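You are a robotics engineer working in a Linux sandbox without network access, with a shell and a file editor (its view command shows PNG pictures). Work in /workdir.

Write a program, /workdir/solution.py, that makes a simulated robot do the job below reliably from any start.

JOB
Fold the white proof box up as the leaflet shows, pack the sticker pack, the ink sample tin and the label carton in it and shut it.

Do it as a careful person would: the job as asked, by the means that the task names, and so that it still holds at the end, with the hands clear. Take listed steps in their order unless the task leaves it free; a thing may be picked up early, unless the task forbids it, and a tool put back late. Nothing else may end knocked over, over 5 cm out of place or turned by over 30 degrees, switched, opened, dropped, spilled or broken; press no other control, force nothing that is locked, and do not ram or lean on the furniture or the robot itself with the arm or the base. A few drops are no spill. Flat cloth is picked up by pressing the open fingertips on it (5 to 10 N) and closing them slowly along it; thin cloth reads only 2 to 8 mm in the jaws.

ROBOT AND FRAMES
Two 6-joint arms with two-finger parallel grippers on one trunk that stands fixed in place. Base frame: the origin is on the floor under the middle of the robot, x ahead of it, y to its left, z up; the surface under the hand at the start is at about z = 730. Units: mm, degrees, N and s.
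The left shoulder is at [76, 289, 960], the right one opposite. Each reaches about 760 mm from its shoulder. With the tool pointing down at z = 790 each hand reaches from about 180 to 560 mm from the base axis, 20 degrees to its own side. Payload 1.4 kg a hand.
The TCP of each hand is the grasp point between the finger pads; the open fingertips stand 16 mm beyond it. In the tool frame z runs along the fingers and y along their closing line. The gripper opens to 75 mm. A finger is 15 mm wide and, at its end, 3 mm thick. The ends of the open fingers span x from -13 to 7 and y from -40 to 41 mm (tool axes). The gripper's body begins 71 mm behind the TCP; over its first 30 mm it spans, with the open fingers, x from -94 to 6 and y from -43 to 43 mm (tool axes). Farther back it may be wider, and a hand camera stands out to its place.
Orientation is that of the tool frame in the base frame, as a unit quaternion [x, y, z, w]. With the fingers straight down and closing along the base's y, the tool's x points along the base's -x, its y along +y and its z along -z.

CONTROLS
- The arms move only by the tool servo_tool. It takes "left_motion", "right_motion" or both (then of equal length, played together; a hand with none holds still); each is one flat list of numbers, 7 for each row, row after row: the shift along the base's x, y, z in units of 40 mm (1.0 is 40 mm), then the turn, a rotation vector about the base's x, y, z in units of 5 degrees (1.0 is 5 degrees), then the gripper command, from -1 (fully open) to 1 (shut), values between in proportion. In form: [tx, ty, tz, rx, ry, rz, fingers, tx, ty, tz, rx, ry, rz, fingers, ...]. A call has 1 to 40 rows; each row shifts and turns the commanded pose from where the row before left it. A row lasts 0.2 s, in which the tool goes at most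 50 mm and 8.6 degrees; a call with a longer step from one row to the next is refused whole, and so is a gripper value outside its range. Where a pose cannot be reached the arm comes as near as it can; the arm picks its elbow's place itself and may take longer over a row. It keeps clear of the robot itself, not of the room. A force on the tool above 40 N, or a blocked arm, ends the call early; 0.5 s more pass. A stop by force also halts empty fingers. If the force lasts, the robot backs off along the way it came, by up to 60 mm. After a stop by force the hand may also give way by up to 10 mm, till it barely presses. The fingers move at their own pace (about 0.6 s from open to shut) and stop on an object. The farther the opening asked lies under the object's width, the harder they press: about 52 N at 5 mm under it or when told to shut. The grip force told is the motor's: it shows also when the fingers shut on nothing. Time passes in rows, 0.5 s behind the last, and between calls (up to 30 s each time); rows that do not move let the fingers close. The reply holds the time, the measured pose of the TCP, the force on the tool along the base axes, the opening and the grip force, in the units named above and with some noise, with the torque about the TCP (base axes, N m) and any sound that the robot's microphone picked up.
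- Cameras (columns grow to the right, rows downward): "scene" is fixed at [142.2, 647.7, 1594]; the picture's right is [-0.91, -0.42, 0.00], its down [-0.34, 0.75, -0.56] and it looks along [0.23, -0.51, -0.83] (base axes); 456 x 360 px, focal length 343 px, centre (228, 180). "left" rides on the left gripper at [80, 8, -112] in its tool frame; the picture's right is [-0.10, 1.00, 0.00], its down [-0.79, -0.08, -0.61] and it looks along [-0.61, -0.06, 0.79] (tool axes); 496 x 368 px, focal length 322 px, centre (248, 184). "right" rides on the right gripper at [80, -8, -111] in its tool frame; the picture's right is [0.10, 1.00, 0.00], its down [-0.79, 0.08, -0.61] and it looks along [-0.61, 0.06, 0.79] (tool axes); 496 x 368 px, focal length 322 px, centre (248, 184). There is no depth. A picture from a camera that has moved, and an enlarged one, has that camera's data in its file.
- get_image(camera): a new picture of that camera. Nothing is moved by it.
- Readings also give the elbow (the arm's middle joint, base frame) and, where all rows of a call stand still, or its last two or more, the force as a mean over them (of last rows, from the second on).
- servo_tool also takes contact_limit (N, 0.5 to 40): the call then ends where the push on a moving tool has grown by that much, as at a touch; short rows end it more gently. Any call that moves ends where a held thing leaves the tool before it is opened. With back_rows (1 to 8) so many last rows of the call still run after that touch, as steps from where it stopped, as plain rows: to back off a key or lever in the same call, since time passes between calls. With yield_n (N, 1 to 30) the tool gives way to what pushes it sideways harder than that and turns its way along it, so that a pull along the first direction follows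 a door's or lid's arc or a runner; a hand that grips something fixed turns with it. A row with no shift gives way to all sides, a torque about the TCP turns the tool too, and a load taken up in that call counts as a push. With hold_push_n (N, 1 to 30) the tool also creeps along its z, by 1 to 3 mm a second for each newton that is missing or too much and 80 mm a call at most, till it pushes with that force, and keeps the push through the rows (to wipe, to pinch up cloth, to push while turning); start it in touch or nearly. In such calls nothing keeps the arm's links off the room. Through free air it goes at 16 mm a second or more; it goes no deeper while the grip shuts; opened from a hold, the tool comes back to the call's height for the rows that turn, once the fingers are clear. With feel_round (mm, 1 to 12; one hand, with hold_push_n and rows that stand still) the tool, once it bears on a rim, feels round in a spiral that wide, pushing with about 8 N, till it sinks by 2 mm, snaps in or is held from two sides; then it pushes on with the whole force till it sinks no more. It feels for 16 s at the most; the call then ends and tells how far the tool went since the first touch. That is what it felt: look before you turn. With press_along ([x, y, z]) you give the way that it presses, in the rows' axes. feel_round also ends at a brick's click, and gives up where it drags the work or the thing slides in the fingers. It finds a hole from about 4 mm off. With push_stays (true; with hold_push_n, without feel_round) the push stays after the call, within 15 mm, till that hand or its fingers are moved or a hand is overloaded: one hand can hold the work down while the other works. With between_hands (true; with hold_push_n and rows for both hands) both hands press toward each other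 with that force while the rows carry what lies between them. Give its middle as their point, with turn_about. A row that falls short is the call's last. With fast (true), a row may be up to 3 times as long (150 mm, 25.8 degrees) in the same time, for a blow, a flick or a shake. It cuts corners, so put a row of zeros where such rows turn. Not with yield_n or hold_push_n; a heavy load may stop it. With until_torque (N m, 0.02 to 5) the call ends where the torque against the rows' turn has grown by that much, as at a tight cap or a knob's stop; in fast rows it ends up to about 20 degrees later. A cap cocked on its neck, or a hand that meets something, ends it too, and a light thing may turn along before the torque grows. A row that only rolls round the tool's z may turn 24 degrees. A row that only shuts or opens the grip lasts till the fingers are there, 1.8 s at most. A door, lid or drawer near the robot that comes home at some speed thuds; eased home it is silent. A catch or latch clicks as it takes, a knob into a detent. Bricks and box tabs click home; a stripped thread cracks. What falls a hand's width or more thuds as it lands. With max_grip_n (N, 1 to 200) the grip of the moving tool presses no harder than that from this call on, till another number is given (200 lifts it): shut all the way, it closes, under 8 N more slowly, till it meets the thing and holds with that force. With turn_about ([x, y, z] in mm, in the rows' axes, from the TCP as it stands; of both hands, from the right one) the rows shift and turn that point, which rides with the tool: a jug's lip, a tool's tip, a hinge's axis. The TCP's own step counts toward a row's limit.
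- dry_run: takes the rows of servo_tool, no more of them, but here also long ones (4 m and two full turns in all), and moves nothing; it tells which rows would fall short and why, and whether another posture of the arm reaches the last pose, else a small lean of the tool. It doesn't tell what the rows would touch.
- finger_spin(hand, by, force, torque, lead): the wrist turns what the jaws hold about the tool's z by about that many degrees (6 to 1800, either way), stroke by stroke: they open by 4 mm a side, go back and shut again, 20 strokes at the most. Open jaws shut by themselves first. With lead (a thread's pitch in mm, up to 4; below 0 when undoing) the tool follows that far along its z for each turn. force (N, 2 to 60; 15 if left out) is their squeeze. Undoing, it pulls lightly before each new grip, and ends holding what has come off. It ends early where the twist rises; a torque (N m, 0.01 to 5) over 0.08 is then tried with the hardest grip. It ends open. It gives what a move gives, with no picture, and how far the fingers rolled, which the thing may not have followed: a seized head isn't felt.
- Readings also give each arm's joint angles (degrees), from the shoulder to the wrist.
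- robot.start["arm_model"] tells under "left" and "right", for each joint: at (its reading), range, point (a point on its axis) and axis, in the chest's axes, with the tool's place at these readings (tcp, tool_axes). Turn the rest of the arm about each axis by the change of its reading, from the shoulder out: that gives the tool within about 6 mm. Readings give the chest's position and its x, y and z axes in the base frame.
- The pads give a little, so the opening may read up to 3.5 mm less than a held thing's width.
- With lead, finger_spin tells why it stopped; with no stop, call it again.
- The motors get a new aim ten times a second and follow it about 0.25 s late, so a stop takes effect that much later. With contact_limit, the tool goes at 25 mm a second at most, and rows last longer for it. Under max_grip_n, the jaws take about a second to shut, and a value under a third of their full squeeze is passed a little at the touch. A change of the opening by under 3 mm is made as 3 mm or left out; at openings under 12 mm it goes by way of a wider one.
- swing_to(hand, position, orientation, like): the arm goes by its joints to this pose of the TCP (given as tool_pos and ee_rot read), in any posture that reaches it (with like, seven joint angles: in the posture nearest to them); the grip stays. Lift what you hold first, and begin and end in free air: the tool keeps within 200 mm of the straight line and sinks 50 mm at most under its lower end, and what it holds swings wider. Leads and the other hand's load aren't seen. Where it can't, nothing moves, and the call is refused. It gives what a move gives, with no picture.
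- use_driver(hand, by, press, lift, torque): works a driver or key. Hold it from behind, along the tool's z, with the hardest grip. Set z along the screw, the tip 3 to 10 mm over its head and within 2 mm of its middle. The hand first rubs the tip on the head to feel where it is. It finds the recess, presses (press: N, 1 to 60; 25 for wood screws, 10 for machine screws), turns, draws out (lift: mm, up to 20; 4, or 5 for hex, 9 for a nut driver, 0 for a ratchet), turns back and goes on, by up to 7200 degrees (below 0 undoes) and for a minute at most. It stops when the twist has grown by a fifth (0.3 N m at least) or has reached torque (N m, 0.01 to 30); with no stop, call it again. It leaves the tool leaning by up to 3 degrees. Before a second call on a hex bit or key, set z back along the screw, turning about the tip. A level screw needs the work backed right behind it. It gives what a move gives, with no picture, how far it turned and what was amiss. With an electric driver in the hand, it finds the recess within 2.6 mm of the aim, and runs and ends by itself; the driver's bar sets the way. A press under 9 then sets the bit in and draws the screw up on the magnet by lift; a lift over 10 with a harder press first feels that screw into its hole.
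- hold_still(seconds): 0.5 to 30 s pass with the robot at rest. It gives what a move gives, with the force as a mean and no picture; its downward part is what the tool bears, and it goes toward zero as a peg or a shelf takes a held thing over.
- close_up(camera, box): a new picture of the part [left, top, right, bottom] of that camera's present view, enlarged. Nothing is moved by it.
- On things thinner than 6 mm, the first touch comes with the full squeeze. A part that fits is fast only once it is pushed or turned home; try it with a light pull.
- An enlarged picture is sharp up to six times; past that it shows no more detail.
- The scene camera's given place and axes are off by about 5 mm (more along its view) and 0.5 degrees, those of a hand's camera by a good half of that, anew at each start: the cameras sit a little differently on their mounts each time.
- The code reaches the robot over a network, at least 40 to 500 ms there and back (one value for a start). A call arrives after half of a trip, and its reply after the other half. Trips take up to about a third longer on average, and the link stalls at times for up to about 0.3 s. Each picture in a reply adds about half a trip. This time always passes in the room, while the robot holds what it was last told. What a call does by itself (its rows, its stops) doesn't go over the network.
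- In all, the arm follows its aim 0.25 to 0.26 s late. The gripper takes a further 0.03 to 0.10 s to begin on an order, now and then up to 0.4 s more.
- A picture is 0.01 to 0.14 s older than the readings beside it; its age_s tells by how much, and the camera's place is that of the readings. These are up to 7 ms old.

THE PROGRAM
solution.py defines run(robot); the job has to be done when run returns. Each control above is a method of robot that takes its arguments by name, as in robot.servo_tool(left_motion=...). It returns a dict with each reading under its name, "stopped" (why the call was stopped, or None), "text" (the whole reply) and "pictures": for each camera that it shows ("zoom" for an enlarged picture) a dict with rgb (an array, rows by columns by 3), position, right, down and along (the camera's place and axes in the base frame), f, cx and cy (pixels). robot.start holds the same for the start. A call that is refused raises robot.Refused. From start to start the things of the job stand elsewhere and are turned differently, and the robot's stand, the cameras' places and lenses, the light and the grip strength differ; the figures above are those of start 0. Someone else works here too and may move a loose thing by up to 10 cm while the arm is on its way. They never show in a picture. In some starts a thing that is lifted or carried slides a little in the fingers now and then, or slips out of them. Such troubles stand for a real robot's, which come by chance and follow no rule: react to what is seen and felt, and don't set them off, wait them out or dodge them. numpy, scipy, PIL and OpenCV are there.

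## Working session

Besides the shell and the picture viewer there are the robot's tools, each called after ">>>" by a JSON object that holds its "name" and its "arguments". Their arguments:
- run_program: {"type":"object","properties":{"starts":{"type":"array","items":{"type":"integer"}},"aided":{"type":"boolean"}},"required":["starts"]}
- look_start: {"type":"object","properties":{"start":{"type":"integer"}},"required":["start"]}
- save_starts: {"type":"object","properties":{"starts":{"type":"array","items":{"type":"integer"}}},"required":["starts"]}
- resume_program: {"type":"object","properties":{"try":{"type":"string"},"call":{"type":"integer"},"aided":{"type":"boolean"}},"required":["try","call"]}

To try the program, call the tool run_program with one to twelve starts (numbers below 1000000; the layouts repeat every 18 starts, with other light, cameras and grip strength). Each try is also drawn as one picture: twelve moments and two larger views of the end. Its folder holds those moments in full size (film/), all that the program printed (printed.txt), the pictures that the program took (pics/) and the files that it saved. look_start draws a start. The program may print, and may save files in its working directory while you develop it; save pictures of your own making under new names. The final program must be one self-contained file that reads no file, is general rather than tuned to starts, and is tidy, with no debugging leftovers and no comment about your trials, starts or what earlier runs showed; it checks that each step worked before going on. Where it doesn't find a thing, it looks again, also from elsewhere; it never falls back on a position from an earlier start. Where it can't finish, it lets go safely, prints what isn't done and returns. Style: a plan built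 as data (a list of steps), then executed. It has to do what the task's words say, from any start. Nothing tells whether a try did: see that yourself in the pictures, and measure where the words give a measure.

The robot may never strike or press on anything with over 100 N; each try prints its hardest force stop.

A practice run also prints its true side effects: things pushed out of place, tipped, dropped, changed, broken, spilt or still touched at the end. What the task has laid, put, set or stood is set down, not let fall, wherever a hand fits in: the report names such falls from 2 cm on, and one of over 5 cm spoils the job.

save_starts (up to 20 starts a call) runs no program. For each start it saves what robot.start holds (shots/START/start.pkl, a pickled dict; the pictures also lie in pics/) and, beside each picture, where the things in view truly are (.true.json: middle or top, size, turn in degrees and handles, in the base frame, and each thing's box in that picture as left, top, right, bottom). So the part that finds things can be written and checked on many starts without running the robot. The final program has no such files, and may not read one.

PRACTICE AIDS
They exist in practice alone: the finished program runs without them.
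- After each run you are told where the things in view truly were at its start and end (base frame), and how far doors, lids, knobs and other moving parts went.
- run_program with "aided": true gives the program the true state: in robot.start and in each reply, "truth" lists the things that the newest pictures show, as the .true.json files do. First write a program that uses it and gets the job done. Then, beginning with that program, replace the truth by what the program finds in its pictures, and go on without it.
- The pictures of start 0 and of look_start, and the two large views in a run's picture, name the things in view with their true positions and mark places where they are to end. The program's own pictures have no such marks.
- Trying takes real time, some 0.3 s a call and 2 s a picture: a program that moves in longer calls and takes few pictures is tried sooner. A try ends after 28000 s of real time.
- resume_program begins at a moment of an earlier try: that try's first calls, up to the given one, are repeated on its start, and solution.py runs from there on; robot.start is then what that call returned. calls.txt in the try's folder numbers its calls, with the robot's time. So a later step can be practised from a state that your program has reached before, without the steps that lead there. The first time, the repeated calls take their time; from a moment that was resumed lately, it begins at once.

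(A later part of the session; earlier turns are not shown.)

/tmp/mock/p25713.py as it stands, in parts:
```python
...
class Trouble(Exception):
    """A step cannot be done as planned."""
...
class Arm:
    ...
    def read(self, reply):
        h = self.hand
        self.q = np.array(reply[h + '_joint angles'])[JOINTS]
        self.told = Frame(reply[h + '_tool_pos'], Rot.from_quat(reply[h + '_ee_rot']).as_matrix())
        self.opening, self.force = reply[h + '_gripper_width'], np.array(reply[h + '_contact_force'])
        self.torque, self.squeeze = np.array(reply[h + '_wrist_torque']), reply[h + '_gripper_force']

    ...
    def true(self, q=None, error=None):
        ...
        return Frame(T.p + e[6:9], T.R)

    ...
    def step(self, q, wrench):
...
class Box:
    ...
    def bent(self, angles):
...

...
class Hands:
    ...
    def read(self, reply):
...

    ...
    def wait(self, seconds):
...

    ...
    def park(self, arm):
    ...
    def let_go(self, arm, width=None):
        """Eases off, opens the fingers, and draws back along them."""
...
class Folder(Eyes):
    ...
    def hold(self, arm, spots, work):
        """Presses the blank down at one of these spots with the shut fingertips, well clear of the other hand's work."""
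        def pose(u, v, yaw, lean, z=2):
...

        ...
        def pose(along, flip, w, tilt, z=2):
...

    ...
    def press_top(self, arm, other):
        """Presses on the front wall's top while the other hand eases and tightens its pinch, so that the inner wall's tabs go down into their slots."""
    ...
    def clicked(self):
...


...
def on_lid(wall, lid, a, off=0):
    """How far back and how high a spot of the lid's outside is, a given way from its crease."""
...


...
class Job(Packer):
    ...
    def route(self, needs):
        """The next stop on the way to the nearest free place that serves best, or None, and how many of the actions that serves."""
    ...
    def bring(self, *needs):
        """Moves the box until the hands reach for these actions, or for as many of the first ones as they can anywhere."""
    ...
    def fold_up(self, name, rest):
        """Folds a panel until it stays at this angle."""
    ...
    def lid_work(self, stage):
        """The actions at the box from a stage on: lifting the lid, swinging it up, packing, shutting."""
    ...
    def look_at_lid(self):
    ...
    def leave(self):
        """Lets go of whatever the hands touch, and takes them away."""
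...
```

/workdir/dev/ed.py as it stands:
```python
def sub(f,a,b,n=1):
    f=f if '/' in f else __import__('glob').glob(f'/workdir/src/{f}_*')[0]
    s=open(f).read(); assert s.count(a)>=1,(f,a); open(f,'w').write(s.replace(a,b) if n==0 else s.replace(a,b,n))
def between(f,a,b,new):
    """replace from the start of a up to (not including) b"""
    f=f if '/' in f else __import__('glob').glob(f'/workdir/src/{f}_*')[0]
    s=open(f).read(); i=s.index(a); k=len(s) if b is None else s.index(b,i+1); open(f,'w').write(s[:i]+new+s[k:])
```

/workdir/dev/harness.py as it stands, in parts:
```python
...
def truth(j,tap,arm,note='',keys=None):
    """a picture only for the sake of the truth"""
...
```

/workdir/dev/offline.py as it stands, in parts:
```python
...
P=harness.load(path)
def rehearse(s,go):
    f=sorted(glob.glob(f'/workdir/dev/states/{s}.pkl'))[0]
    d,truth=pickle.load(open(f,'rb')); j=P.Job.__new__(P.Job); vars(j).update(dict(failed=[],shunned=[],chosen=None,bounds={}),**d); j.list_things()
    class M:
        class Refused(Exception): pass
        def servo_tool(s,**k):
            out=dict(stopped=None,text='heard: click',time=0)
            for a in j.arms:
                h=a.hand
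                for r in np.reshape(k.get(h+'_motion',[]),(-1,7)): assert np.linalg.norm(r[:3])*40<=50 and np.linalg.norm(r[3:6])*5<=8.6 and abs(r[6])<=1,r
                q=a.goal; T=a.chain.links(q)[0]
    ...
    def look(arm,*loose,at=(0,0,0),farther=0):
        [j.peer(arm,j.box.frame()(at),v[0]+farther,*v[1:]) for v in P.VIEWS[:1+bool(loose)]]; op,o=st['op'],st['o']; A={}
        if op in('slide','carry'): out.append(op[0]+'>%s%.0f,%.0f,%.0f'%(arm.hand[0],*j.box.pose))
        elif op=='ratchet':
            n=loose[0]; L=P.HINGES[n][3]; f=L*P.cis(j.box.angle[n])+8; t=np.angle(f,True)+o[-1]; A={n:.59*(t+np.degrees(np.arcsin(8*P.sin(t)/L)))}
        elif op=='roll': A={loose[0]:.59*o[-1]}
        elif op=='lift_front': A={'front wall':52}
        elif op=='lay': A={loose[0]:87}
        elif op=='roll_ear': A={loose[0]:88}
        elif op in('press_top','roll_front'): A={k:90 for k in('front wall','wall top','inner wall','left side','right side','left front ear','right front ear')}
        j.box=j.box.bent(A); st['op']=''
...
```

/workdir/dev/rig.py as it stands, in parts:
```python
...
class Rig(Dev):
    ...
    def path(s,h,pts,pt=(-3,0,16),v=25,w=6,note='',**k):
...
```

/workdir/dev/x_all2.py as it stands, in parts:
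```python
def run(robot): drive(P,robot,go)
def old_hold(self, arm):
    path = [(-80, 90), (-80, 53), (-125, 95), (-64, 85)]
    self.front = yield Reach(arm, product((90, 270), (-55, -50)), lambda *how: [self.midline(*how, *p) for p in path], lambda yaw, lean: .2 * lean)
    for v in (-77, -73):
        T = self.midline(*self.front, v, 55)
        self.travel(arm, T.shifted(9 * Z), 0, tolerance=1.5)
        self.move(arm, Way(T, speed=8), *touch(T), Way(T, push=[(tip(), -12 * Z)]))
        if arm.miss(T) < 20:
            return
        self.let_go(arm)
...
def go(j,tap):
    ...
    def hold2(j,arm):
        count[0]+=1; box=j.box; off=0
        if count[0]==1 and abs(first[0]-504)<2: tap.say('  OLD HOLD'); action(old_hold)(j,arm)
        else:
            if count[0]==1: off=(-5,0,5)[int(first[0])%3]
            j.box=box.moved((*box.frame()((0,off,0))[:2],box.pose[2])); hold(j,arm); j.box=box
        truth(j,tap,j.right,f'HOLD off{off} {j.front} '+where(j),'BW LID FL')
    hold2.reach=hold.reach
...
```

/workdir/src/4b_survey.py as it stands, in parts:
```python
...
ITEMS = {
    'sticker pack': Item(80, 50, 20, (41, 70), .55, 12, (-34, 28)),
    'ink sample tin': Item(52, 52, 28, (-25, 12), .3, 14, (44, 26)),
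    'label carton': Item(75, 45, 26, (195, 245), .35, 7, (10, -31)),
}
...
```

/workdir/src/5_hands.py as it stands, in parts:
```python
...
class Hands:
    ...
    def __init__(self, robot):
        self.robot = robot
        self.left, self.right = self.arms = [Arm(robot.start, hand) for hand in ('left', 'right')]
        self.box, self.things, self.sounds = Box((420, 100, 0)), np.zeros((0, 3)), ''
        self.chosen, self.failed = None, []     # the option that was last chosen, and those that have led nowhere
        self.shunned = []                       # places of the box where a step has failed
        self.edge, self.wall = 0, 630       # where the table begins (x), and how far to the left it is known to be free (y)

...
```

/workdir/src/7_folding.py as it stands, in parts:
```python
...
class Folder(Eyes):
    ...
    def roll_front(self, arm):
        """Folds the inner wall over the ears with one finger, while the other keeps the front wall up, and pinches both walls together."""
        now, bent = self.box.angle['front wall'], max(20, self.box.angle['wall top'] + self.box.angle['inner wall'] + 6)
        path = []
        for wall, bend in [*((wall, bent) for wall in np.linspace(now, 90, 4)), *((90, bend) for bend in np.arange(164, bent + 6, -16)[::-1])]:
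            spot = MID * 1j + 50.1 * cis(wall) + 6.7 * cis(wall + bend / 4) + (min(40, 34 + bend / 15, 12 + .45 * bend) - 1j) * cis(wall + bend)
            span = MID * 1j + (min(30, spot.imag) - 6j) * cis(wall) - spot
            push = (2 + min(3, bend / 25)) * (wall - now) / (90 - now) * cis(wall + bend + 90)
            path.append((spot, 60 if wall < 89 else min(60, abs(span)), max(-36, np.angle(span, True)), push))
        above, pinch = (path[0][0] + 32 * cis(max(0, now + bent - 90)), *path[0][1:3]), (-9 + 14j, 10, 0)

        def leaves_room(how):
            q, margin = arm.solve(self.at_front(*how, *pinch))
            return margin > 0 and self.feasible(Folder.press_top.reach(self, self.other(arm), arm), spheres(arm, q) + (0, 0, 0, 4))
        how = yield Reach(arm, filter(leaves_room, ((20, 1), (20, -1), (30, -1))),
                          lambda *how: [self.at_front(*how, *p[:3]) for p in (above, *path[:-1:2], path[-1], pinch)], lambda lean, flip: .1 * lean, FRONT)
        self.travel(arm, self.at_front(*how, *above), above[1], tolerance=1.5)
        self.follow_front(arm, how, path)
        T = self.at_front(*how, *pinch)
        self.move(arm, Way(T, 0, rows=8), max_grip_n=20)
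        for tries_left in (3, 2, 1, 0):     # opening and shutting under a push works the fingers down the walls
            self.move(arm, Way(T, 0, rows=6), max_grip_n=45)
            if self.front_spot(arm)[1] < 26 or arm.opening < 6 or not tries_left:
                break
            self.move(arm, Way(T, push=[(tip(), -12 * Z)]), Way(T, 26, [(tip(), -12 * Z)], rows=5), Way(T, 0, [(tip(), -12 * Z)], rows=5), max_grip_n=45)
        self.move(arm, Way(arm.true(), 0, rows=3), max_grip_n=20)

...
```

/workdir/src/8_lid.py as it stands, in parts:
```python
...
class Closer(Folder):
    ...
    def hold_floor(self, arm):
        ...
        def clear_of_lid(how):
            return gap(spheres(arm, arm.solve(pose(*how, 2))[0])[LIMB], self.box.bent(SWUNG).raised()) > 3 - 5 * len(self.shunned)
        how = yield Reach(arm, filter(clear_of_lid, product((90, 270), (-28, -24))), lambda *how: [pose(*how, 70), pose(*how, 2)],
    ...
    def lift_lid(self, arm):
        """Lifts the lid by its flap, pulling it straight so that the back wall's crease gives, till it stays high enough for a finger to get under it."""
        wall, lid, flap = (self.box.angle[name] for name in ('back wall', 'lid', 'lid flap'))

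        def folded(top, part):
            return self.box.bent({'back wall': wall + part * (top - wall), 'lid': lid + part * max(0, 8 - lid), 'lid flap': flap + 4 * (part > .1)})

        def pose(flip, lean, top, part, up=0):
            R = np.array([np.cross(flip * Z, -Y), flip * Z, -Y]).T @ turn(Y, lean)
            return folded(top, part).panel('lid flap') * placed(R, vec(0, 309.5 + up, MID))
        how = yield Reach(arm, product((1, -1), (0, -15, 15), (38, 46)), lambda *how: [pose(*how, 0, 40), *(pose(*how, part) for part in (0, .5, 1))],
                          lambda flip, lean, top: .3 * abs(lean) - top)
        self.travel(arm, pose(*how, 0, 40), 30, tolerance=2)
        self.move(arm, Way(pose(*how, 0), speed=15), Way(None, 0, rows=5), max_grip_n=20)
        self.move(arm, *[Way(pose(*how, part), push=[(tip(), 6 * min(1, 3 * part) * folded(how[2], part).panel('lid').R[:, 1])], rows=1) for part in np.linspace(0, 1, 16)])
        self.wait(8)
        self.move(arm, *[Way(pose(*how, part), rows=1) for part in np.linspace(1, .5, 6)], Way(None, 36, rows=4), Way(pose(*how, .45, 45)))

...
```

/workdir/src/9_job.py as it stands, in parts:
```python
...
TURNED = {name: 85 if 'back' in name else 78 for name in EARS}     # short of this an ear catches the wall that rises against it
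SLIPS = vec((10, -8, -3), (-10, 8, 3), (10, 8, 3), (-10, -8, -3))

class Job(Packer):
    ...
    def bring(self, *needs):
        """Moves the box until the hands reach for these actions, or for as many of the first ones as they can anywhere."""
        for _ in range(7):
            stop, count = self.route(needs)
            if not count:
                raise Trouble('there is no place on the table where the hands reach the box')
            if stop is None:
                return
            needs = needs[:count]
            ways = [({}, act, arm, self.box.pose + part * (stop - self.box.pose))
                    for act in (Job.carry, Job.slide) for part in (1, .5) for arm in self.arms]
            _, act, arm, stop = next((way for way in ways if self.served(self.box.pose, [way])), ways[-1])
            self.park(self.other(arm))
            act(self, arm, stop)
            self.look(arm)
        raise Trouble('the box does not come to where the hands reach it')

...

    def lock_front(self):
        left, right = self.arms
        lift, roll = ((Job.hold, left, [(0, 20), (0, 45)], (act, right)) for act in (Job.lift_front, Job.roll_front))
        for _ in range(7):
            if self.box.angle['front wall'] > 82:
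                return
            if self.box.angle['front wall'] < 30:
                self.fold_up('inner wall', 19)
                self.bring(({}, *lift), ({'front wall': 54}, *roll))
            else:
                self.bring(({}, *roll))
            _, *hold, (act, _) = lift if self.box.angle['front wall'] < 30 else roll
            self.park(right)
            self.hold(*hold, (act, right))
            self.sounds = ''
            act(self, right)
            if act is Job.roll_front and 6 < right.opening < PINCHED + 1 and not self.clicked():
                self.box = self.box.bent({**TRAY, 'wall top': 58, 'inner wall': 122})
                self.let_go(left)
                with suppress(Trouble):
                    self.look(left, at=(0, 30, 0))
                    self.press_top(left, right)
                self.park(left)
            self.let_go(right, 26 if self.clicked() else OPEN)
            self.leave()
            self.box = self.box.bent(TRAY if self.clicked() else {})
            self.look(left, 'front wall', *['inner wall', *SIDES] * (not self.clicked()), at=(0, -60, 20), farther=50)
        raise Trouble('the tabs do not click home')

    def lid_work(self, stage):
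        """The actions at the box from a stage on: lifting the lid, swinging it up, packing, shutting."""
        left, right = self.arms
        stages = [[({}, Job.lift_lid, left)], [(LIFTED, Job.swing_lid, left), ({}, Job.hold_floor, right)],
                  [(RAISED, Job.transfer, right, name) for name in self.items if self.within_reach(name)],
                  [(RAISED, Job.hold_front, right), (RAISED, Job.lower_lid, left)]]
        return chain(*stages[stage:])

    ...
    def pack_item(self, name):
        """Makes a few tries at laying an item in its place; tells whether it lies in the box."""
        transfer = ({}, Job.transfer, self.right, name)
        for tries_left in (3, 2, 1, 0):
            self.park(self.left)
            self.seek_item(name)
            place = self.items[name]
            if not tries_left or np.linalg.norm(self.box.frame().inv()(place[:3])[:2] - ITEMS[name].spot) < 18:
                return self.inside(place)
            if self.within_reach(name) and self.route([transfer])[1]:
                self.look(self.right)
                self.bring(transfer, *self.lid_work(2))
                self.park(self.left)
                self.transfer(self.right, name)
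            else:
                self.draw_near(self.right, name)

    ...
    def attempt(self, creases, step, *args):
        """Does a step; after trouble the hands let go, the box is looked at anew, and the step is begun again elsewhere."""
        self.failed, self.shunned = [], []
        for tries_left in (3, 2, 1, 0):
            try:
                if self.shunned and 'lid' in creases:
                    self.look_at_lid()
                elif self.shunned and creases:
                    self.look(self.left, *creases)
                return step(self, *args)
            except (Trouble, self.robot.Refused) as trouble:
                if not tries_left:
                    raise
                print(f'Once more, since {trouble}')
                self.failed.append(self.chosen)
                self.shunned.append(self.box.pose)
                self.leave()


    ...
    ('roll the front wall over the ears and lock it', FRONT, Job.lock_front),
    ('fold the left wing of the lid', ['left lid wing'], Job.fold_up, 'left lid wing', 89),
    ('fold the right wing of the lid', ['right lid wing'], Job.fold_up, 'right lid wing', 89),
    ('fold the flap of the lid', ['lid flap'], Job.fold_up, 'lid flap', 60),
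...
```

```bash
cd /workdir && cp -r src dev/old/src_110 && python3 - <<'E'
import sys; sys.path.insert(0,'dev')
from ed import *
sub('9',"'left lid wing', 89)","'left lid wing', 94)")
sub('9',"'right lid wing', 89)","'right lid wing', 94)")
sub('4b',"12, (-34, 28))","12, (-18, -30))")
sub('4b',"14, (44, 26))","14, (43, 28))")
sub('4b',"7, (10, -31))","7, (-33, 30))")
sub('8',"""        self.wait(8)
        self.box = self.box.bent({'back wall': 90, 'lid': 67})""","""        if (arm.true()(tip(-1, ASTRIDE)) - pose(lean, wall, lid)(tip(-1, ASTRIDE)))[2] > 4.5:
            raise Trouble('the lid catches on something')
        self.wait(8)
        self.box = self.box.bent({'back wall': 90, 'lid': 67})""")
between('9',"    def lock_front(self):","    def lid_work(",'''    def advance_front(self):
        """Lifts the front wall if it lies; else rolls it over the ears and presses its tabs home."""
        left, right = self.arms
        lift, roll = ((Job.hold, left, [(0, 20), (0, 45)], (act, right)) for act in (Job.lift_front, Job.roll_front))
        if self.box.angle['front wall'] < 30:
            self.fold_up('inner wall', 19)
            self.bring(({}, *lift), ({'front wall': 54}, *roll))
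        else:
            self.bring(({}, *roll))
        _, *hold, (act, _) = lift if self.box.angle['front wall'] < 30 else roll
        self.park(right)
        self.hold(*hold, (act, right))
        self.sounds = ''
        act(self, right)
        if act is Job.roll_front and 6 < right.opening < PINCHED + 1 and not self.clicked():
            self.box = self.box.bent({**TRAY, 'wall top': 58, 'inner wall': 122})
            self.let_go(left)
            with suppress(Trouble):
                self.look(left, at=(0, 30, 0))
                self.press_top(left, right)
            self.park(left)
        self.let_go(right, 26 if self.clicked() else OPEN)
        self.leave()
        self.box = self.box.bent(TRAY if self.clicked() else {})
        self.look(left, 'front wall', *['inner wall', *SIDES] * (not self.clicked()), at=(0, -60, 20), farther=50)

    def lock_front(self):
        for _ in range(4):
            if self.box.angle['front wall'] < LOCKED:
                self.advance_front()
        if self.box.angle['front wall'] < LOCKED:
            raise Trouble('the tabs do not click home')

''')
sub('9',"SLIPS = vec","LOCKED = 82     # only its tabs keep the front wall steeper than this\nSLIPS = vec")
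sub('7',"lambda lean, flip: .1 * lean, FRONT)","lambda lean, flip: -.6 * lean, FRONT)")
sub('9',"""            if not count:
                raise Trouble('there is no place""","""            if not count and self.shunned:
                self.shunned = []
                stop, count = self.route(needs)
            if not count:
                raise Trouble('there is no place""")
sub('8',"3 - 5 * len(self.shunned)","3 - 5 * self.setbacks")
sub('5',"""        self.shunned = []                       # places of the box where a step has failed
""","""        self.setbacks, self.shunned = 0, []     # how often the present step has failed, and at which places of the box
""")
between('9',"        for tries_left in (3, 2, 1, 0):\n            try:\n                if self.shunned and 'lid'","                print(f'Once more",'''        for self.setbacks in range(4):
            try:
                if self.setbacks and 'lid' in creases:
                    self.look_at_lid()
                elif self.setbacks and creases:
                    self.look(self.left, *creases)
                return step(self, *args)
            except (Trouble, self.robot.Refused) as trouble:
                if self.setbacks == 3:
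                    raise
''')
E
grep -n "shunned" src/* | cut -c1-140; python3 - <<'E'
import sys; sys.path.insert(0,'/workdir/dev')
import numpy as np
from off import P
print(P.on_lid(90,66,42,-4.5), P.on_lid(90,61,42,-4.5))
E
sed -i 's/dict(failed=\[\],shunned=\[\],/dict(failed=[],setbacks=0,shunned=[],/; s/name in(.transfer.,.lift_lid.,.swing_lid.)/name in("transfer","roll_front")/' dev/offline.py; cat src/6_eyes.py
```

```text
src/5_hands.py:122:        self.setbacks, self.shunned = 0, []     # how often the present step has failed, and at which places of the box
src/9_job.py:15:        if any(np.linalg.norm(pose - other) < 25 for other in self.shunned) and needs[0][1] not in (Job.carry, Job.slide):
src/9_job.py:53:            if not count and self.shunned:
src/9_job.py:54:                self.shunned = []
src/9_job.py:230:        self.failed, self.shunned = [], []
src/9_job.py:243:                self.shunned.append(self.box.pose)
(np.float64(46.91088084978337), np.float64(65.74230263625581)) (np.float64(48.311543439406364), np.float64(69.13814492892797))
# ---------------------------------------------------------------- looking

BESIDE = [(350, -80), (540, -80), (580, -330), (380, -330)]     # spots from which the table's right part is seen
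VIEWS = [(330, 0, 15), (300, 40, 40), (380, -60, 10), (420, 90, 10)]      # distance, side and slant of the looks at the box
PAIRS = [('back wall', 'lid'), ('front wall', 'inner wall')]      # creases whose angles are told only together
SIGHT = unit(vec(0, -.2, 1))    # in a camera's axes: the part of its picture that the fingers leave free


def viewpoint(arm, target, distance, yaw, pitch=0, lean=0):
    """The tool frame from which the hand's camera looks at a target."""
    R = turn(Z, yaw) @ turn(Y, pitch) @ turn(X, lean) @ DOWN
    return Frame(target - R @ (distance * arm.mount.R @ SIGHT + arm.mount.p), R)


class Eyes(Hands):
    """Taking pictures, and what is learnt from them."""

    def __init__(self, robot):
        super().__init__(robot)
        self.leaflet, self.board, self.items = None, None, {}
        self.bounds = {}    # between which angles a crease can lie, where that is known

    def shoot(self, arm, reply=None):
        reply = reply or self.robot.get_image(camera=arm.hand)
        return Picture(arm, reply['pictures'][arm.hand], silhouette(arm, self.other(arm)))

    def view(self, arm, T, width=0):
        self.travel(arm, T, width, tolerance=99)
        self.wait(.5)
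        return self.shoot(arm)

    def peer(self, arm, target, distance, side=0, slant=10, width=0):
        """A picture of a target, from as near to the wished distance, side and slant as the arm comes."""
        def cost(far, yaw, pitch, lean):
            return .05 * abs(far - distance) + .1 * (abs(yaw - side) + abs(lean)) + .2 * abs(pitch - slant)
        points = np.r_[self.box.raised(), self.things]
        options = [how for how in product((distance, .85 * distance, 1.2 * distance), (side - 30, side, side + 30), range(-20, 41, 15), (-20, 0, 20))
                   if room(viewpoint(arm, target, *how), points, WITH_FINGERS) > 25]
        how = self.choose(Reach(arm, options, lambda *how: [viewpoint(arm, target, *how)], cost))
        return self.view(arm, viewpoint(arm, target, *how), width)

    def find_blank(self):
        pictures = [self.shoot(arm, self.robot.start) for arm in self.arms]
        places = [(self.left, (300, 300, 1000)), (self.right, (300, -200, 1000)), (self.left, (250, 150, 1040))]
        for picture in chain(pictures, (self.view(arm, Frame(place, turn(Y, 15) @ DOWN)) for arm, place in places)):
            fit = sight(self.box, picture, 250, 180, 10)
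            if fit:
                self.box = fit.box
                return
        raise Trouble('the blank is not to be seen')

    def varied_views(self, arm, count=12):
        """Tool frames with the blank in view that differ as much as they can, none of them beyond it."""
        poses, B = [], self.box.frame()
        for u, v, *how in np.random.default_rng(0).uniform((-40, -80, 230, -130, -25, -35), (40, 160, 400, 130, 40, 35), (900, 6)):
            T = viewpoint(arm, B((u, v, 0)), *how)
            corners = T(np.r_[CORNERS, [tip()]])
            if ((T.R @ arm.mount.R @ SIGHT)[2] < -.68 and lowest(T) > 90 and corners[:, 0].max() < B.p[0] + 130 and corners[:, 1].max() < 560
                    and self.ease(arm, [T], self.things, occupied(self.other(arm))) > 8):
                poses.append(T)
        q = np.array([arm.solve(T)[0] for T in poses] + [arm.q])
        apart, picked = np.linalg.norm((q[:, None] - q) * (1, 1, 1, 1, 1, .5), axis=2), [len(poses)]
        for _ in range(min(count, len(poses))):
            picked.append(apart[picked].min(0).argmax())
        last = picked.pop(0)
        while picked:
            last = picked.pop(apart[last, picked].argmin())
            yield poses[last]

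    def learn_arms(self):
        """Learns each arm's errors from many views of the flat blank; returns the pictures."""
        pictures, sightings = [], []
        for arm in self.arms[::-1]:
            self.park(self.other(arm))
            for T in self.varied_views(arm):
                if self.passes(arm, [T]):
                    pictures.append(self.view(arm, T))
                    sightings += filter(None, [sight(self.box, pictures[-1], 64, 10, 4)])
                    if len(sightings) % 4 == 1:
                        self.box = self.box.moved(calibrate(self.arms, self.box.pose, sightings))
            if sum(fit.pictures[0].arm is arm for fit in sightings) < 5:
                raise Trouble(f'the {arm.hand} camera does not see the blank')
        self.box = self.box.moved(calibrate(self.arms, self.box.pose, sightings))
        return pictures

    def survey(self):
        """Finds the blank, learns the arms' errors, and maps the table."""
        self.find_blank()
        self.park(self.left)
        pictures = [self.peer(self.right, vec(*spot, TABLE), 420) for spot in BESIDE]
        pictures += self.learn_arms()
        for picture in pictures:
            picture.camera = picture.arm.camera(picture.q)
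        for spots in ([], [(280, 200), (560, 300)], [(280, -200), (600, -150)]):
            for x, y in spots:
                arm = self.left if y > 0 else self.right
                self.park(self.other(arm))
                pictures.append(self.peer(arm, vec(x, y, TABLE), 420))
            self.edge = table_edge(self.box, pictures)
            self.board = board_points(pictures, self.edge)
            self.leaflet = None if self.board is None else leaflet_points(self.box, pictures, self.board)
            if self.leaflet is not None:
                break
        else:
            raise Trouble('the leaflet or the board is not to be seen')
        for name in ITEMS:
            place, miss = min((find_item(name, picture, BOARD_FLOOR) for picture in pictures[:4]), key=lambda f: f[1])
            self.items[name] = place if miss < 4 else np.r_[self.board.mean(0)[:2], BOARD_FLOOR, 0]
        self.wall = max(self.wall, self.box.frame()([(-90, 340, 0), (90, 340, 0)])[:, 1].max())
        self.list_things()
        self.look(self.left)

    def list_things(self):
        self.things = np.concatenate([self.leaflet, self.board, *(item_corners(*item) for item in self.items.items())])

    def locate(self, pictures, loose, *search):
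        """The model of the box that these pictures bear out best, near what is known."""
        box = self.box.moved(search_pose(self.box, pictures, *search, but=loose)[0])
        pairs = [pair for pair in PAIRS if set(pair) <= set(loose)]
        for names in pairs + [(name,) for name in loose if name not in chain(*pairs)]:
            box = box.bent(search_angles(box, pictures, names, self.bounds.get(names[0], (-6, 126))))
        return Fit(box, pictures, angles=[8 if name in loose else 2.5 for name in HINGES])

    def look(self, arm, *loose, at=(0, 0, 0), farther=0):
        """Finds anew where the box is and how these creases are folded."""
        pictures = []
        for distance, *view in VIEWS:
            pictures.append(self.peer(arm, self.box.frame()(at), distance + farther, *view))
            for search in ((21, 7.2, 3), (120, 40, 6)) if len(pictures) > bool(loose) else ():
                fit = self.locate(pictures, loose, *search)
                if fit.share() > .6 and all(fit.share(name) > .45 for name in loose[:2]):
                    self.box = fit.box
                    return fit
        raise Trouble('the box is not to be made out')
```

```bash
cd /workdir && sed -i 's/\[2\] > 4.5:/[2] > 4:/' src/8_lid.py && sed -i "s/A={loose\[0\]:87}/A={loose[0]:94 if 'wing' in loose[0] else 87}/" dev/offline.py && (python3 dev/offline.py 0 2 4 6 8 10 12 14 16 > /tmp/o1.txt 2>&1 & python3 dev/offline.py 1 3 5 7 9 11 13 15 > /tmp/o2.txt 2>&1; wait); cat /tmp/o1.txt /tmp/o2.txt | sed 's/ratchet[0-9]*[!0-9]* //g; s/roll_ear[!0-9]* //g; s/roll1[0-9!]* //g; s/lay[!0-9]* //g' | cut -c1-520
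```

```text
Still running in the background as job /tmp/bash_jobs.1000/efd53103c65f (pid 26134).
```

```bash
cat /tmp/bash_jobs.1000/efd53103c65f/stdout
```

```text
0 edge208 c>l420,200,-8 lift_fron roll_fron(30,-1) c>l400,200,0 c>l400,200,8 c>l400,180,15 c>l400,100,15 hold_floo lift_lid hold_floo swing_lid transfer(0,-10,0,0) transfer(30,-30,0,0) transfer(0,-20,0,0) hold_fron lower_lid press_lid 67s
2 edge139 c>l380,140,-22 c>l400,160,-15 lift_fron roll_fron(20,1)!3 c>l380,160,0 c>l400,100,0 hold_floo lift_lid hold_floo swing_lid transfer(0,-10,0,0) transfer(0,-30,0,0)!1 transfer(0,-20,0,0) hold_fron lower_lid press_lid 41s
4 edge298 s>l380,160,-9 c>l400,160,-15 c>l420,160,-8 lift_fron roll_fron(30,-1) c>l400,160,0 c>l400,100,8 hold_floo lift_lid hold_floo swing_lid transfer(210,-30,8,0) transfer(0,-30,0,0) draw_near draw_near transfer(0,-40,0,0) hold_fron lower_lid press_lid 47s
6 edge152 c>l380,140,8 c>l360,200,0 c>l380,200,8 lift_fron roll_fron(30,-1) c>l360,220,0 c>l360,180,0 c>l400,100,15 hold_floo lift_lid hold_floo swing_lid transfer(0,-10,0,0) transfer(150,-30,0,0) transfer(0,-20,0,0) hold_fron lower_lid press_lid 81s
8 edge148 s>l360,280,5 c>l380,280,8 c>l380,200,-8 lift_fron c>l380,200,0 roll_fron(20,-1) c>l380,180,0 c>l420,100,8 hold_floo lift_lid hold_floo swing_lid transfer(180,-20,0,0) transfer(30,-30,0,0)!1 transfer(180,-20,0,0) hold_fron lower_lid press_lid 86s
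10 edge265 s>l360,140,3 c>l380,140,15 c>l380,180,0 lift_fron roll_fron(20,-1) c>l380,120,15 hold_floo lift_lid hold_floo swing_lid transfer(0,-10,0,0) transfer(0,-30,0,0) transfer(180,-20,0,0) hold_fron lower_lid press_lid 58s
12 edge247 s>l420,160,36 c>l400,180,0 lift_fron roll_fron(30,-1) c>l400,100,8 hold_floo lift_lid hold_floo swing_lid transfer(0,-10,0,0) transfer(120,-30,0,0) transfer(0,-20,0,0) hold_fron lower_lid press_lid 93s
14 edge308 s>l380,260,-13 c>l420,260,-22 c>l420,220,-8 lift_fron roll_fron(20,1)!2 c>l500,140,22 c>l500,140,30 c>l440,80,8 hold_floo lift_lid hold_floo swing_lid transfer(180,-20,0,0) transfer(0,-30,0,0)!2 transfer(180,-20,8,0) hold_fron lower_lid press_lid 43s
16 edge301 s>l380,260,-12 c>l400,260,-22 c>l420,260,-15 c>l420,240,0 lift_fron c>l420,220,0 roll_fron(30,-1) c>l400,220,15 c>l420,180,15 c>l420,100,8 hold_floo lift_lid hold_floo swing_lid transfer(0,-20,0,0) transfer(330,-30,8,0) transfer(0,-40,0,0) hold_fron lower_lid press_lid 49s
1 edge188 c>l400,180,-8 lift_fron roll_fron(30,-1) c>l380,180,0 c>l380,100,8 hold_floo lift_lid hold_floo swing_lid transfer(0,-10,0,0) transfer(0,-30,0,0) transfer(0,-20,0,0) hold_fron lower_lid press_lid 27s
3 edge358 s>l420,280,-33 c>l460,280,-8 c>l440,220,0 lift_fron c>l440,200,0 roll_fron(30,-1) c>l520,80,15 c>l520,80,22 c>l520,80,30 c>l460,40,8 hold_floo lift_lid hold_floo swing_lid transfer(0,-10,0,0) transfer(180,-30,0,0) transfer(180,-40,0,0) hold_fron lower_lid press_lid 197s
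5 edge206 s>l340,160,-24 c>l380,180,-22 c>l420,180,-22 c>l420,180,-15 lift_fron roll_fron(30,-1)!2 c>l400,180,0 c>l380,180,8 c>l380,120,15 hold_floo lift_lid hold_floo swing_lid transfer(0,-10,0,0) transfer(150,-30,0,0) transfer(180,-20,0,0) hold_fron lower_lid press_lid 49s
7 edge188 s>l340,100,-11 c>l360,100,-22 c>l380,120,-8 lift_fron roll_fron(20,-1)!2 c>l380,100,8 hold_floo lift_lid hold_floo swing_lid transfer(0,-10,0,0) transfer(240,-30,0,0) transfer(180,-20,0,0) hold_fron lower_lid press_lid 51s
9 edge304 s>l380,280,-15 c>l400,280,-22 c>l420,220,-15 lift_fron c>l420,220,-8 roll_fron(20,1) c>l520,140,30 c>l520,140,38 c>l420,100,15 hold_floo lift_lid hold_floo swing_lid transfer(0,-20,0,0) transfer(0,-30,0,0) transfer(0,-20,0,0) hold_fron lower_lid press_lid 47s
11 edge187 c>l360,40,22 c>l380,140,-8 lift_fron roll_fron(20,-1) c>l380,100,0 hold_floo lift_lid hold_floo swing_lid transfer(0,-10,0,0) transfer(60,-30,0,0) transfer(0,-20,0,0) hold_fron lower_lid press_lid 128s
13 edge190 s>l320,60,-11 c>l380,80,0 c>l380,120,-8 lift_fron roll_fron(20,-1)!1 c>l380,100,8 hold_floo lift_lid hold_floo swing_lid transfer(0,-10,0,0) transfer(240,-30,0,0) transfer(0,-20,0,0) hold_fron lower_lid press_lid 51s
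15 edge148 c>l339,117,-18 c>l360,139,-17 c>l370,149,-16 c>l360,180,0 c>l380,180,0 lift_fron roll_fron(30,-1)!1 c>l360,80,8 hold_floo lift_lid hold_floo swing_lid transfer(180,0,0,0) transfer(330,-20,0,0) transfer(0,-10,0,0) hold_fron lower_lid press_lid 159s
```

```bash
cd /workdir && python3 - <<'E'
s=open('dev/x_all2.py').read()
i=s.index('def old_hold'); k=s.index('def go(')
s=s[:i]+s[k:]
i=s.index('        count[0]+=1'); k=s.index("        truth(j,tap,j.right,f'HOLD")
s=s[:i]+"        off=0; hold(j,arm)\n"+s[k:]
open('dev/x_all3.py','w').write(s)
E
python3 build.py dev/x_all3.py; grep -n "def steps" -A25 dev/harness.py | head -50
```

```text
107:def steps(P,j,tap,first,last=99,most=2):
108-    def troubled(*a):
109-        tap.say('PRINT',*a); mark(tap,'trouble'); tap.troubles=vars(tap).get('troubles',0)+1
110-        if tap.troubles>most: raise RuntimeError('enough')
111-    P.print=troubled
112-    for i,(what,*how) in list(enumerate(P.PLAN))[first:last]:
113-        j.attempt(*how)
114-        if i==0: tap.say('blank',j.box.pose,tap.pose(),'edge',j.edge,'pics',len(tap.rec))
115-        mark(tap,f'{i} {what}')
116-    j.leave()
117-def truth(j,tap,arm,note='',keys=None):
118-    """a picture only for the sake of the truth"""
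119-    tap.get_image(camera=arm.hand); ta=tap.angles(); tp=tap.pose()
120-    if tp is not None and hasattr(j,'gauge'): tp=tp+j.gauge-j.box.pose
121-    tap.say('  T',tap.n,note,f'p{len(tap.rec)-1}',tp,*[f'{SHORT[k]}={v:.0f}' for k,v in ta.items() if (SHORT[k] in keys.split() if keys else abs(v)>2)])
122-EARS_DONE=[('080_start0',793),('080_start6',971),('080_start10',1011),('080_start11',669),('080_start13',791),('080_start16',750)]
```

>>> {"name": "run_program", "arguments": {"starts": [129,146,148,149,151,153,154,155,157,158,160,161], "aided": true}}

```text
start 129: the program ran to its end; ended at 2341 s after 1191 calls; force stops 1, the hardest at 40 N; side effects: none; picture: runs/111_start129/film.png
truly, at the start (base frame, mm): white proof box middle [504.0, 132.0, 731.0], turned -34.0 degrees; sticker pack middle [485.0, -334.0, 749.0], turned -37.0 degrees; white proof box inside top [505.0, 133.0, 733.0], turned -34.0 degrees; ink sample tin middle [546.0, -270.0, 753.0], turned -40.0 degrees; label carton middle [597.0, -196.0, 752.0], turned -44.0 degrees; white proof box left front ear middle [345.0, 103.0, 731.0], turned to -0.0 degrees (shut 90.0, open 0.0); white proof box inner wall middle [411.0, -8.0, 731.0], turned to 0.0 degrees (shut 90.0, open 0.0); white proof box wall top middle [426.0, 15.0, 731.0], turned to -0.0 degrees (shut 90.0, open 0.0); white proof box front wall middle [442.0, 38.0, 731.0], turned to -0.0 degrees (shut 90.0, open 0.0); white proof box left side middle [407.0, 196.0, 731.0], turned to 0.0 degrees (shut 90.0, open 0.0); proofs board middle [545.0, -263.0, 737.0], turned -40.0 degrees; white proof box right front ear middle [539.0, -27.0, 731.0], turned to -0.0 degrees (shut 90.0, open 0.0); white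 proof box left back ear middle [469.0, 289.0, 731.0], turned to 0.0 degrees (shut 90.0, open 0.0); white proof box right side middle [601.0, 67.0, 731.0], turned to 0.0 degrees (shut 90.0, open 0.0); white proof box back wall middle [566.0, 225.0, 731.0], turned to -0.0 degrees (shut 90.0, open 0.0)
truly, at the end (base frame, mm): white proof box middle [447.0, 39.0, 731.0], turned 7.0 degrees; white proof box inside top [446.0, 41.0, 733.0], turned 7.0 degrees; ink sample tin middle [490.0, 75.0, 747.0], turned -104.0 degrees; label carton middle [417.0, 69.0, 746.0], turned 7.0 degrees; proofs board middle [545.0, -263.0, 737.0], turned -40.0 degrees; white proof box wall top middle [457.0, -44.0, 782.0], turned to 81.3 degrees (shut 90.0, open 0.0); white proof box front wall middle [457.0, -47.0, 757.0], turned to 89.5 degrees (shut 90.0, open 0.0); white proof box inner wall middle [456.0, -40.0, 758.0], turned to 97.8 degrees (shut 90.0, open 0.0); white proof box left back ear middle [373.0, 113.0, 757.0], turned to 91.1 degrees (shut 90.0, open 0.0); white proof box left side middle [356.0, 28.0, 757.0], turned to 89.6 degrees (shut 90.0, open 0.0); white proof box back wall middle [436.0, 125.0, 757.0], turned to 88.6 degrees (shut 90.0, open 0.0); white proof box right back ear middle [500.0, 129.0, 757.0], turned to 90.9 degrees (shut 90.0, open 0.0); white proof box lid middle [446.0, 45.0, 778.0], turned to 93.7 degrees (shut 90.0, open 0.0)
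truly, parts that move: white proof box left front ear turns from 90 (shut) to 0 (open) degrees: -0 at the start, -0.1 to 151.1 on the way, 89.6 at the end; white proof box inner wall turns from 90 (shut) to 0 (open) degrees: 0 at the start, 0 to 126 on the way, 97.8 at the end; white proof box wall top turns from 90 (shut) to 0 (open) degrees: -0 at the start, -0.2 to 81.8 on the way, 81.3 at the end; white proof box front wall turns from 90 (shut) to 0 (open) degrees: -0 at the start, -7.2 to 90.7 on the way, 89.5 at the end; white proof box left side turns from 90 (shut) to 0 (open) degrees: 0 at the start, 0 to 124.7 on the way, 89.6 at the end; white proof box right front ear turns from 90 (shut) to 0 (open) degrees: -0 at the start, -26.1 to 142.2 on the way, 89.6 at the end; white proof box left back ear turns from 90 (shut) to 0 (open) degrees: 0 at the start, 0 to 157.6 on the way, 91.1 at the end; white proof box right side turns from 90 (shut) to 0 (open) degrees: 0 at the start, 0 to 147 on the way, 89.6 at the end

start 146: the program ran to its end; ended at 2673 s after 1234 calls; force stops 0; side effects: none; picture: runs/111_start146/film.png
truly, at the start (base frame, mm): white proof box middle [322.0, 91.0, 731.0], turned -19.0 degrees; sticker pack middle [495.0, -217.0, 749.0], turned 105.0 degrees; white proof box inside top [323.0, 93.0, 733.0], turned -19.0 degrees; ink sample tin middle [408.0, -229.0, 753.0], turned 102.0 degrees; label carton middle [322.0, -256.0, 752.0], turned 98.0 degrees; proofs board middle [404.0, -235.0, 737.0], turned 102.0 degrees; white proof box front wall middle [285.0, -14.0, 731.0], turned to -0.0 degrees (shut 90.0, open 0.0); white proof box left side middle [212.0, 130.0, 731.0], turned to 0.0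 degrees (shut 90.0, open 0.0); white proof box wall top middle [276.0, -41.0, 731.0], turned to -0.0 degrees (shut 90.0, open 0.0); white proof box inner wall middle [266.0, -67.0, 731.0], turned to -0.0 degrees (shut 90.0, open 0.0); white proof box right front ear middle [395.0, -54.0, 731.0], turned to -0.0 degrees (shut 90.0, open 0.0); white proof box right side middle [432.0, 52.0, 731.0], turned to 0.0 degrees (shut 90.0, open 0.0); white proof box back wall middle [360.0, 197.0, 731.0], turned to -0.0 degrees (shut 90.0, open 0.0); white proof box left back ear middle [250.0, 235.0, 731.0], turned to 0.0 degrees (shut 90.0, open 0.0); white proof box right back ear middle [469.0, 157.0, 731.0], turned to 0.0 degrees (shut 90.0, open 0.0); white proof box lid middle [395.0, 297.0, 731.0], turned to 0.0 degrees (shut 90.0, open 0.0)
truly, at the end (base frame, mm): white proof box middle [374.0, 91.0, 731.0], turned 6.0 degrees; sticker pack middle [363.0, 60.0, 743.0], turned 6.0 degrees; white proof box inside top [374.0, 93.0, 733.0], turned 6.0 degrees; proofs board middle [404.0, -235.0, 737.0], turned 102.0 degrees; white proof box back wall middle [365.0, 178.0, 757.0], turned to 87.9 degrees (shut 90.0, open 0.0); white proof box left back ear middle [302.0, 166.0, 757.0], turned to 91.5 degrees (shut 90.0, open 0.0); white proof box right back ear middle [429.0, 180.0, 756.0], turned to 92.0 degrees (shut 90.0, open 0.0); white proof box left front ear middle [321.0, 2.0, 757.0], turned to 89.6 degrees (shut 90.0, open 0.0); white proof box wall top middle [383.0, 8.0, 782.0], turned to 80.8 degrees (shut 90.0, open 0.0); white proof box front wall middle [383.0, 5.0, 757.0], turned to 89.5 degrees (shut 90.0, open 0.0); white proof box inner wall middle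 [383.0, 12.0, 758.0], turned to 98.3 degrees (shut 90.0, open 0.0); white proof box lid middle [373.0, 98.0, 778.0], turned to 94.4 degrees (shut 90.0, open 0.0); white proof box left side middle [283.0, 81.0, 757.0], turned to 89.7 degrees (shut 90.0, open 0.0); white proof box right lid wing middle [457.0, 104.0, 759.0], turned to 99.4 degrees (shut 90.0, open 0.0); white proof box right side middle [465.0, 101.0, 757.0], turned to 90.0 degrees (shut 90.0, open 0.0)
truly, parts that move: white proof box front wall turns from 90 (shut) to 0 (open) degrees: -0 at the start, -3.4 to 92.8 on the way, 89.5 at the end; white proof box left side turns from 90 (shut) to 0 (open) degrees: 0 at the start, 0 to 135 on the way, 89.7 at the end; white proof box wall top turns from 90 (shut) to 0 (open) degrees: -0 at the start, -0.2 to 81.1 on the way, 80.8 at the end; white proof box inner wall turns from 90 (shut) to 0 (open) degrees: -0 at the start, -0 to 124.9 on the way, 98.3 at the end; white proof box right front ear turns from 90 (shut) to 0 (open) degrees: -0 at the start, -10.1 to 148.7 on the way, 89.6 at the end; white proof box right side turns from 90 (shut) to 0 (open) degrees: 0 at the start, 0 to 141 on the way, 90 at the end; white proof box back wall turns from 90 (shut) to 0 (open) degrees: -0 at the start, -1.1 to 90.6 on the way, 87.9 at the end; white proof box left back ear turns from 90 (shut) to 0 (open) degrees: 0 at the start, -2.8 to 157.6 on the way, 91.5 at the end

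start 148: the program ran to its end; ended at 2552 s after 1412 calls; force stops 1, the hardest at 40 N; side effects: none; picture: runs/111_start148/film.png
truly, at the start (base frame, mm): white proof box middle [451.0, 147.0, 731.0], turned -10.0 degrees; sticker pack middle [724.0, -247.0, 749.0], turned 71.0 degrees; white proof box inside top [451.0, 149.0, 733.0], turned -10.0 degrees; ink sample tin middle [645.0, -210.0, 753.0], turned 68.0 degrees; label carton middle [558.0, -185.0, 752.0], turned 64.0 degrees; white proof box left front ear middle [317.0, 56.0, 731.0], turned to -0.0 degrees (shut 90.0, open 0.0); white proof box left side middle [336.0, 167.0, 731.0], turned to 0.0 degrees (shut 90.0, open 0.0); white proof box front wall middle [432.0, 37.0, 731.0], turned to -0.0 degrees (shut 90.0, open 0.0); white proof box wall top middle [427.0, 9.0, 731.0], turned to -0.0 degrees (shut 90.0, open 0.0); white proof box inner wall middle [422.0, -19.0, 731.0], turned to -0.0 degrees (shut 90.0, open 0.0); white proof box left back ear middle [355.0, 277.0, 731.0], turned to 0.0 degrees (shut 90.0, open 0.0); white proof box back wall middle [470.0, 257.0, 731.0], turned to -0.0 degrees (shut 90.0, open 0.0); white proof box right front ear middle [546.0, 16.0, 731.0], turned to -0.0 degrees (shut 90.0, open 0.0); white proof box right side middle [566.0, 127.0, 731.0], turned to 0.0 degrees (shut 90.0, open 0.0); white proof box left lid wing middle [384.0, 384.0, 731.0], turned to 0.0 degrees (shut 90.0, open 0.0); white proof box right back ear middle [585.0, 236.0, 731.0], turned to 0.0 degrees (shut 90.0, open 0.0)
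truly, at the end (base frame, mm): white proof box middle [390.0, 88.0, 731.0], turned 6.0 degrees; sticker pack middle [375.0, 63.0, 743.0], turned -175.0 degrees; white proof box inside top [389.0, 89.0, 733.0], turned 6.0 degrees; ink sample tin middle [439.0, 125.0, 747.0], turned 66.0 degrees; label carton middle [352.0, 119.0, 746.0], turned 8.0 degrees; white proof box left back ear middle [318.0, 164.0, 757.0], turned to 89.6 degrees (shut 90.0, open 0.0); white proof box back wall middle [381.0, 174.0, 757.0], turned to 89.4 degrees (shut 90.0, open 0.0); white proof box right back ear middle [444.0, 177.0, 757.0], turned to 91.1 degrees (shut 90.0, open 0.0); white proof box left front ear middle [336.0, -2.0, 757.0], turned to 89.6 degrees (shut 90.0, open 0.0); white proof box wall top middle [398.0, 5.0, 782.0], turned to 79.9 degrees (shut 90.0, open 0.0); white proof box front wall middle [399.0, 1.0, 757.0], turned to 89.5 degrees (shut 90.0, open 0.0); white proof box inner wall middle [398.0, 8.0, 758.0], turned to 99.2 degrees (shut 90.0, open 0.0); white proof box lid middle [389.0, 93.0, 778.0], turned to 92.9 degrees (shut 90.0, open 0.0); proofs board middle [638.0, -213.0, 737.0], turned 68.0 degrees; white proof box left lid wing middle [304.0, 82.0, 759.0], turned to 92.2 degrees (shut 90.0, open 0.0); white proof box left side middle [298.0, 78.0, 757.0], turned to 89.5 degrees (shut 90.0, open 0.0)
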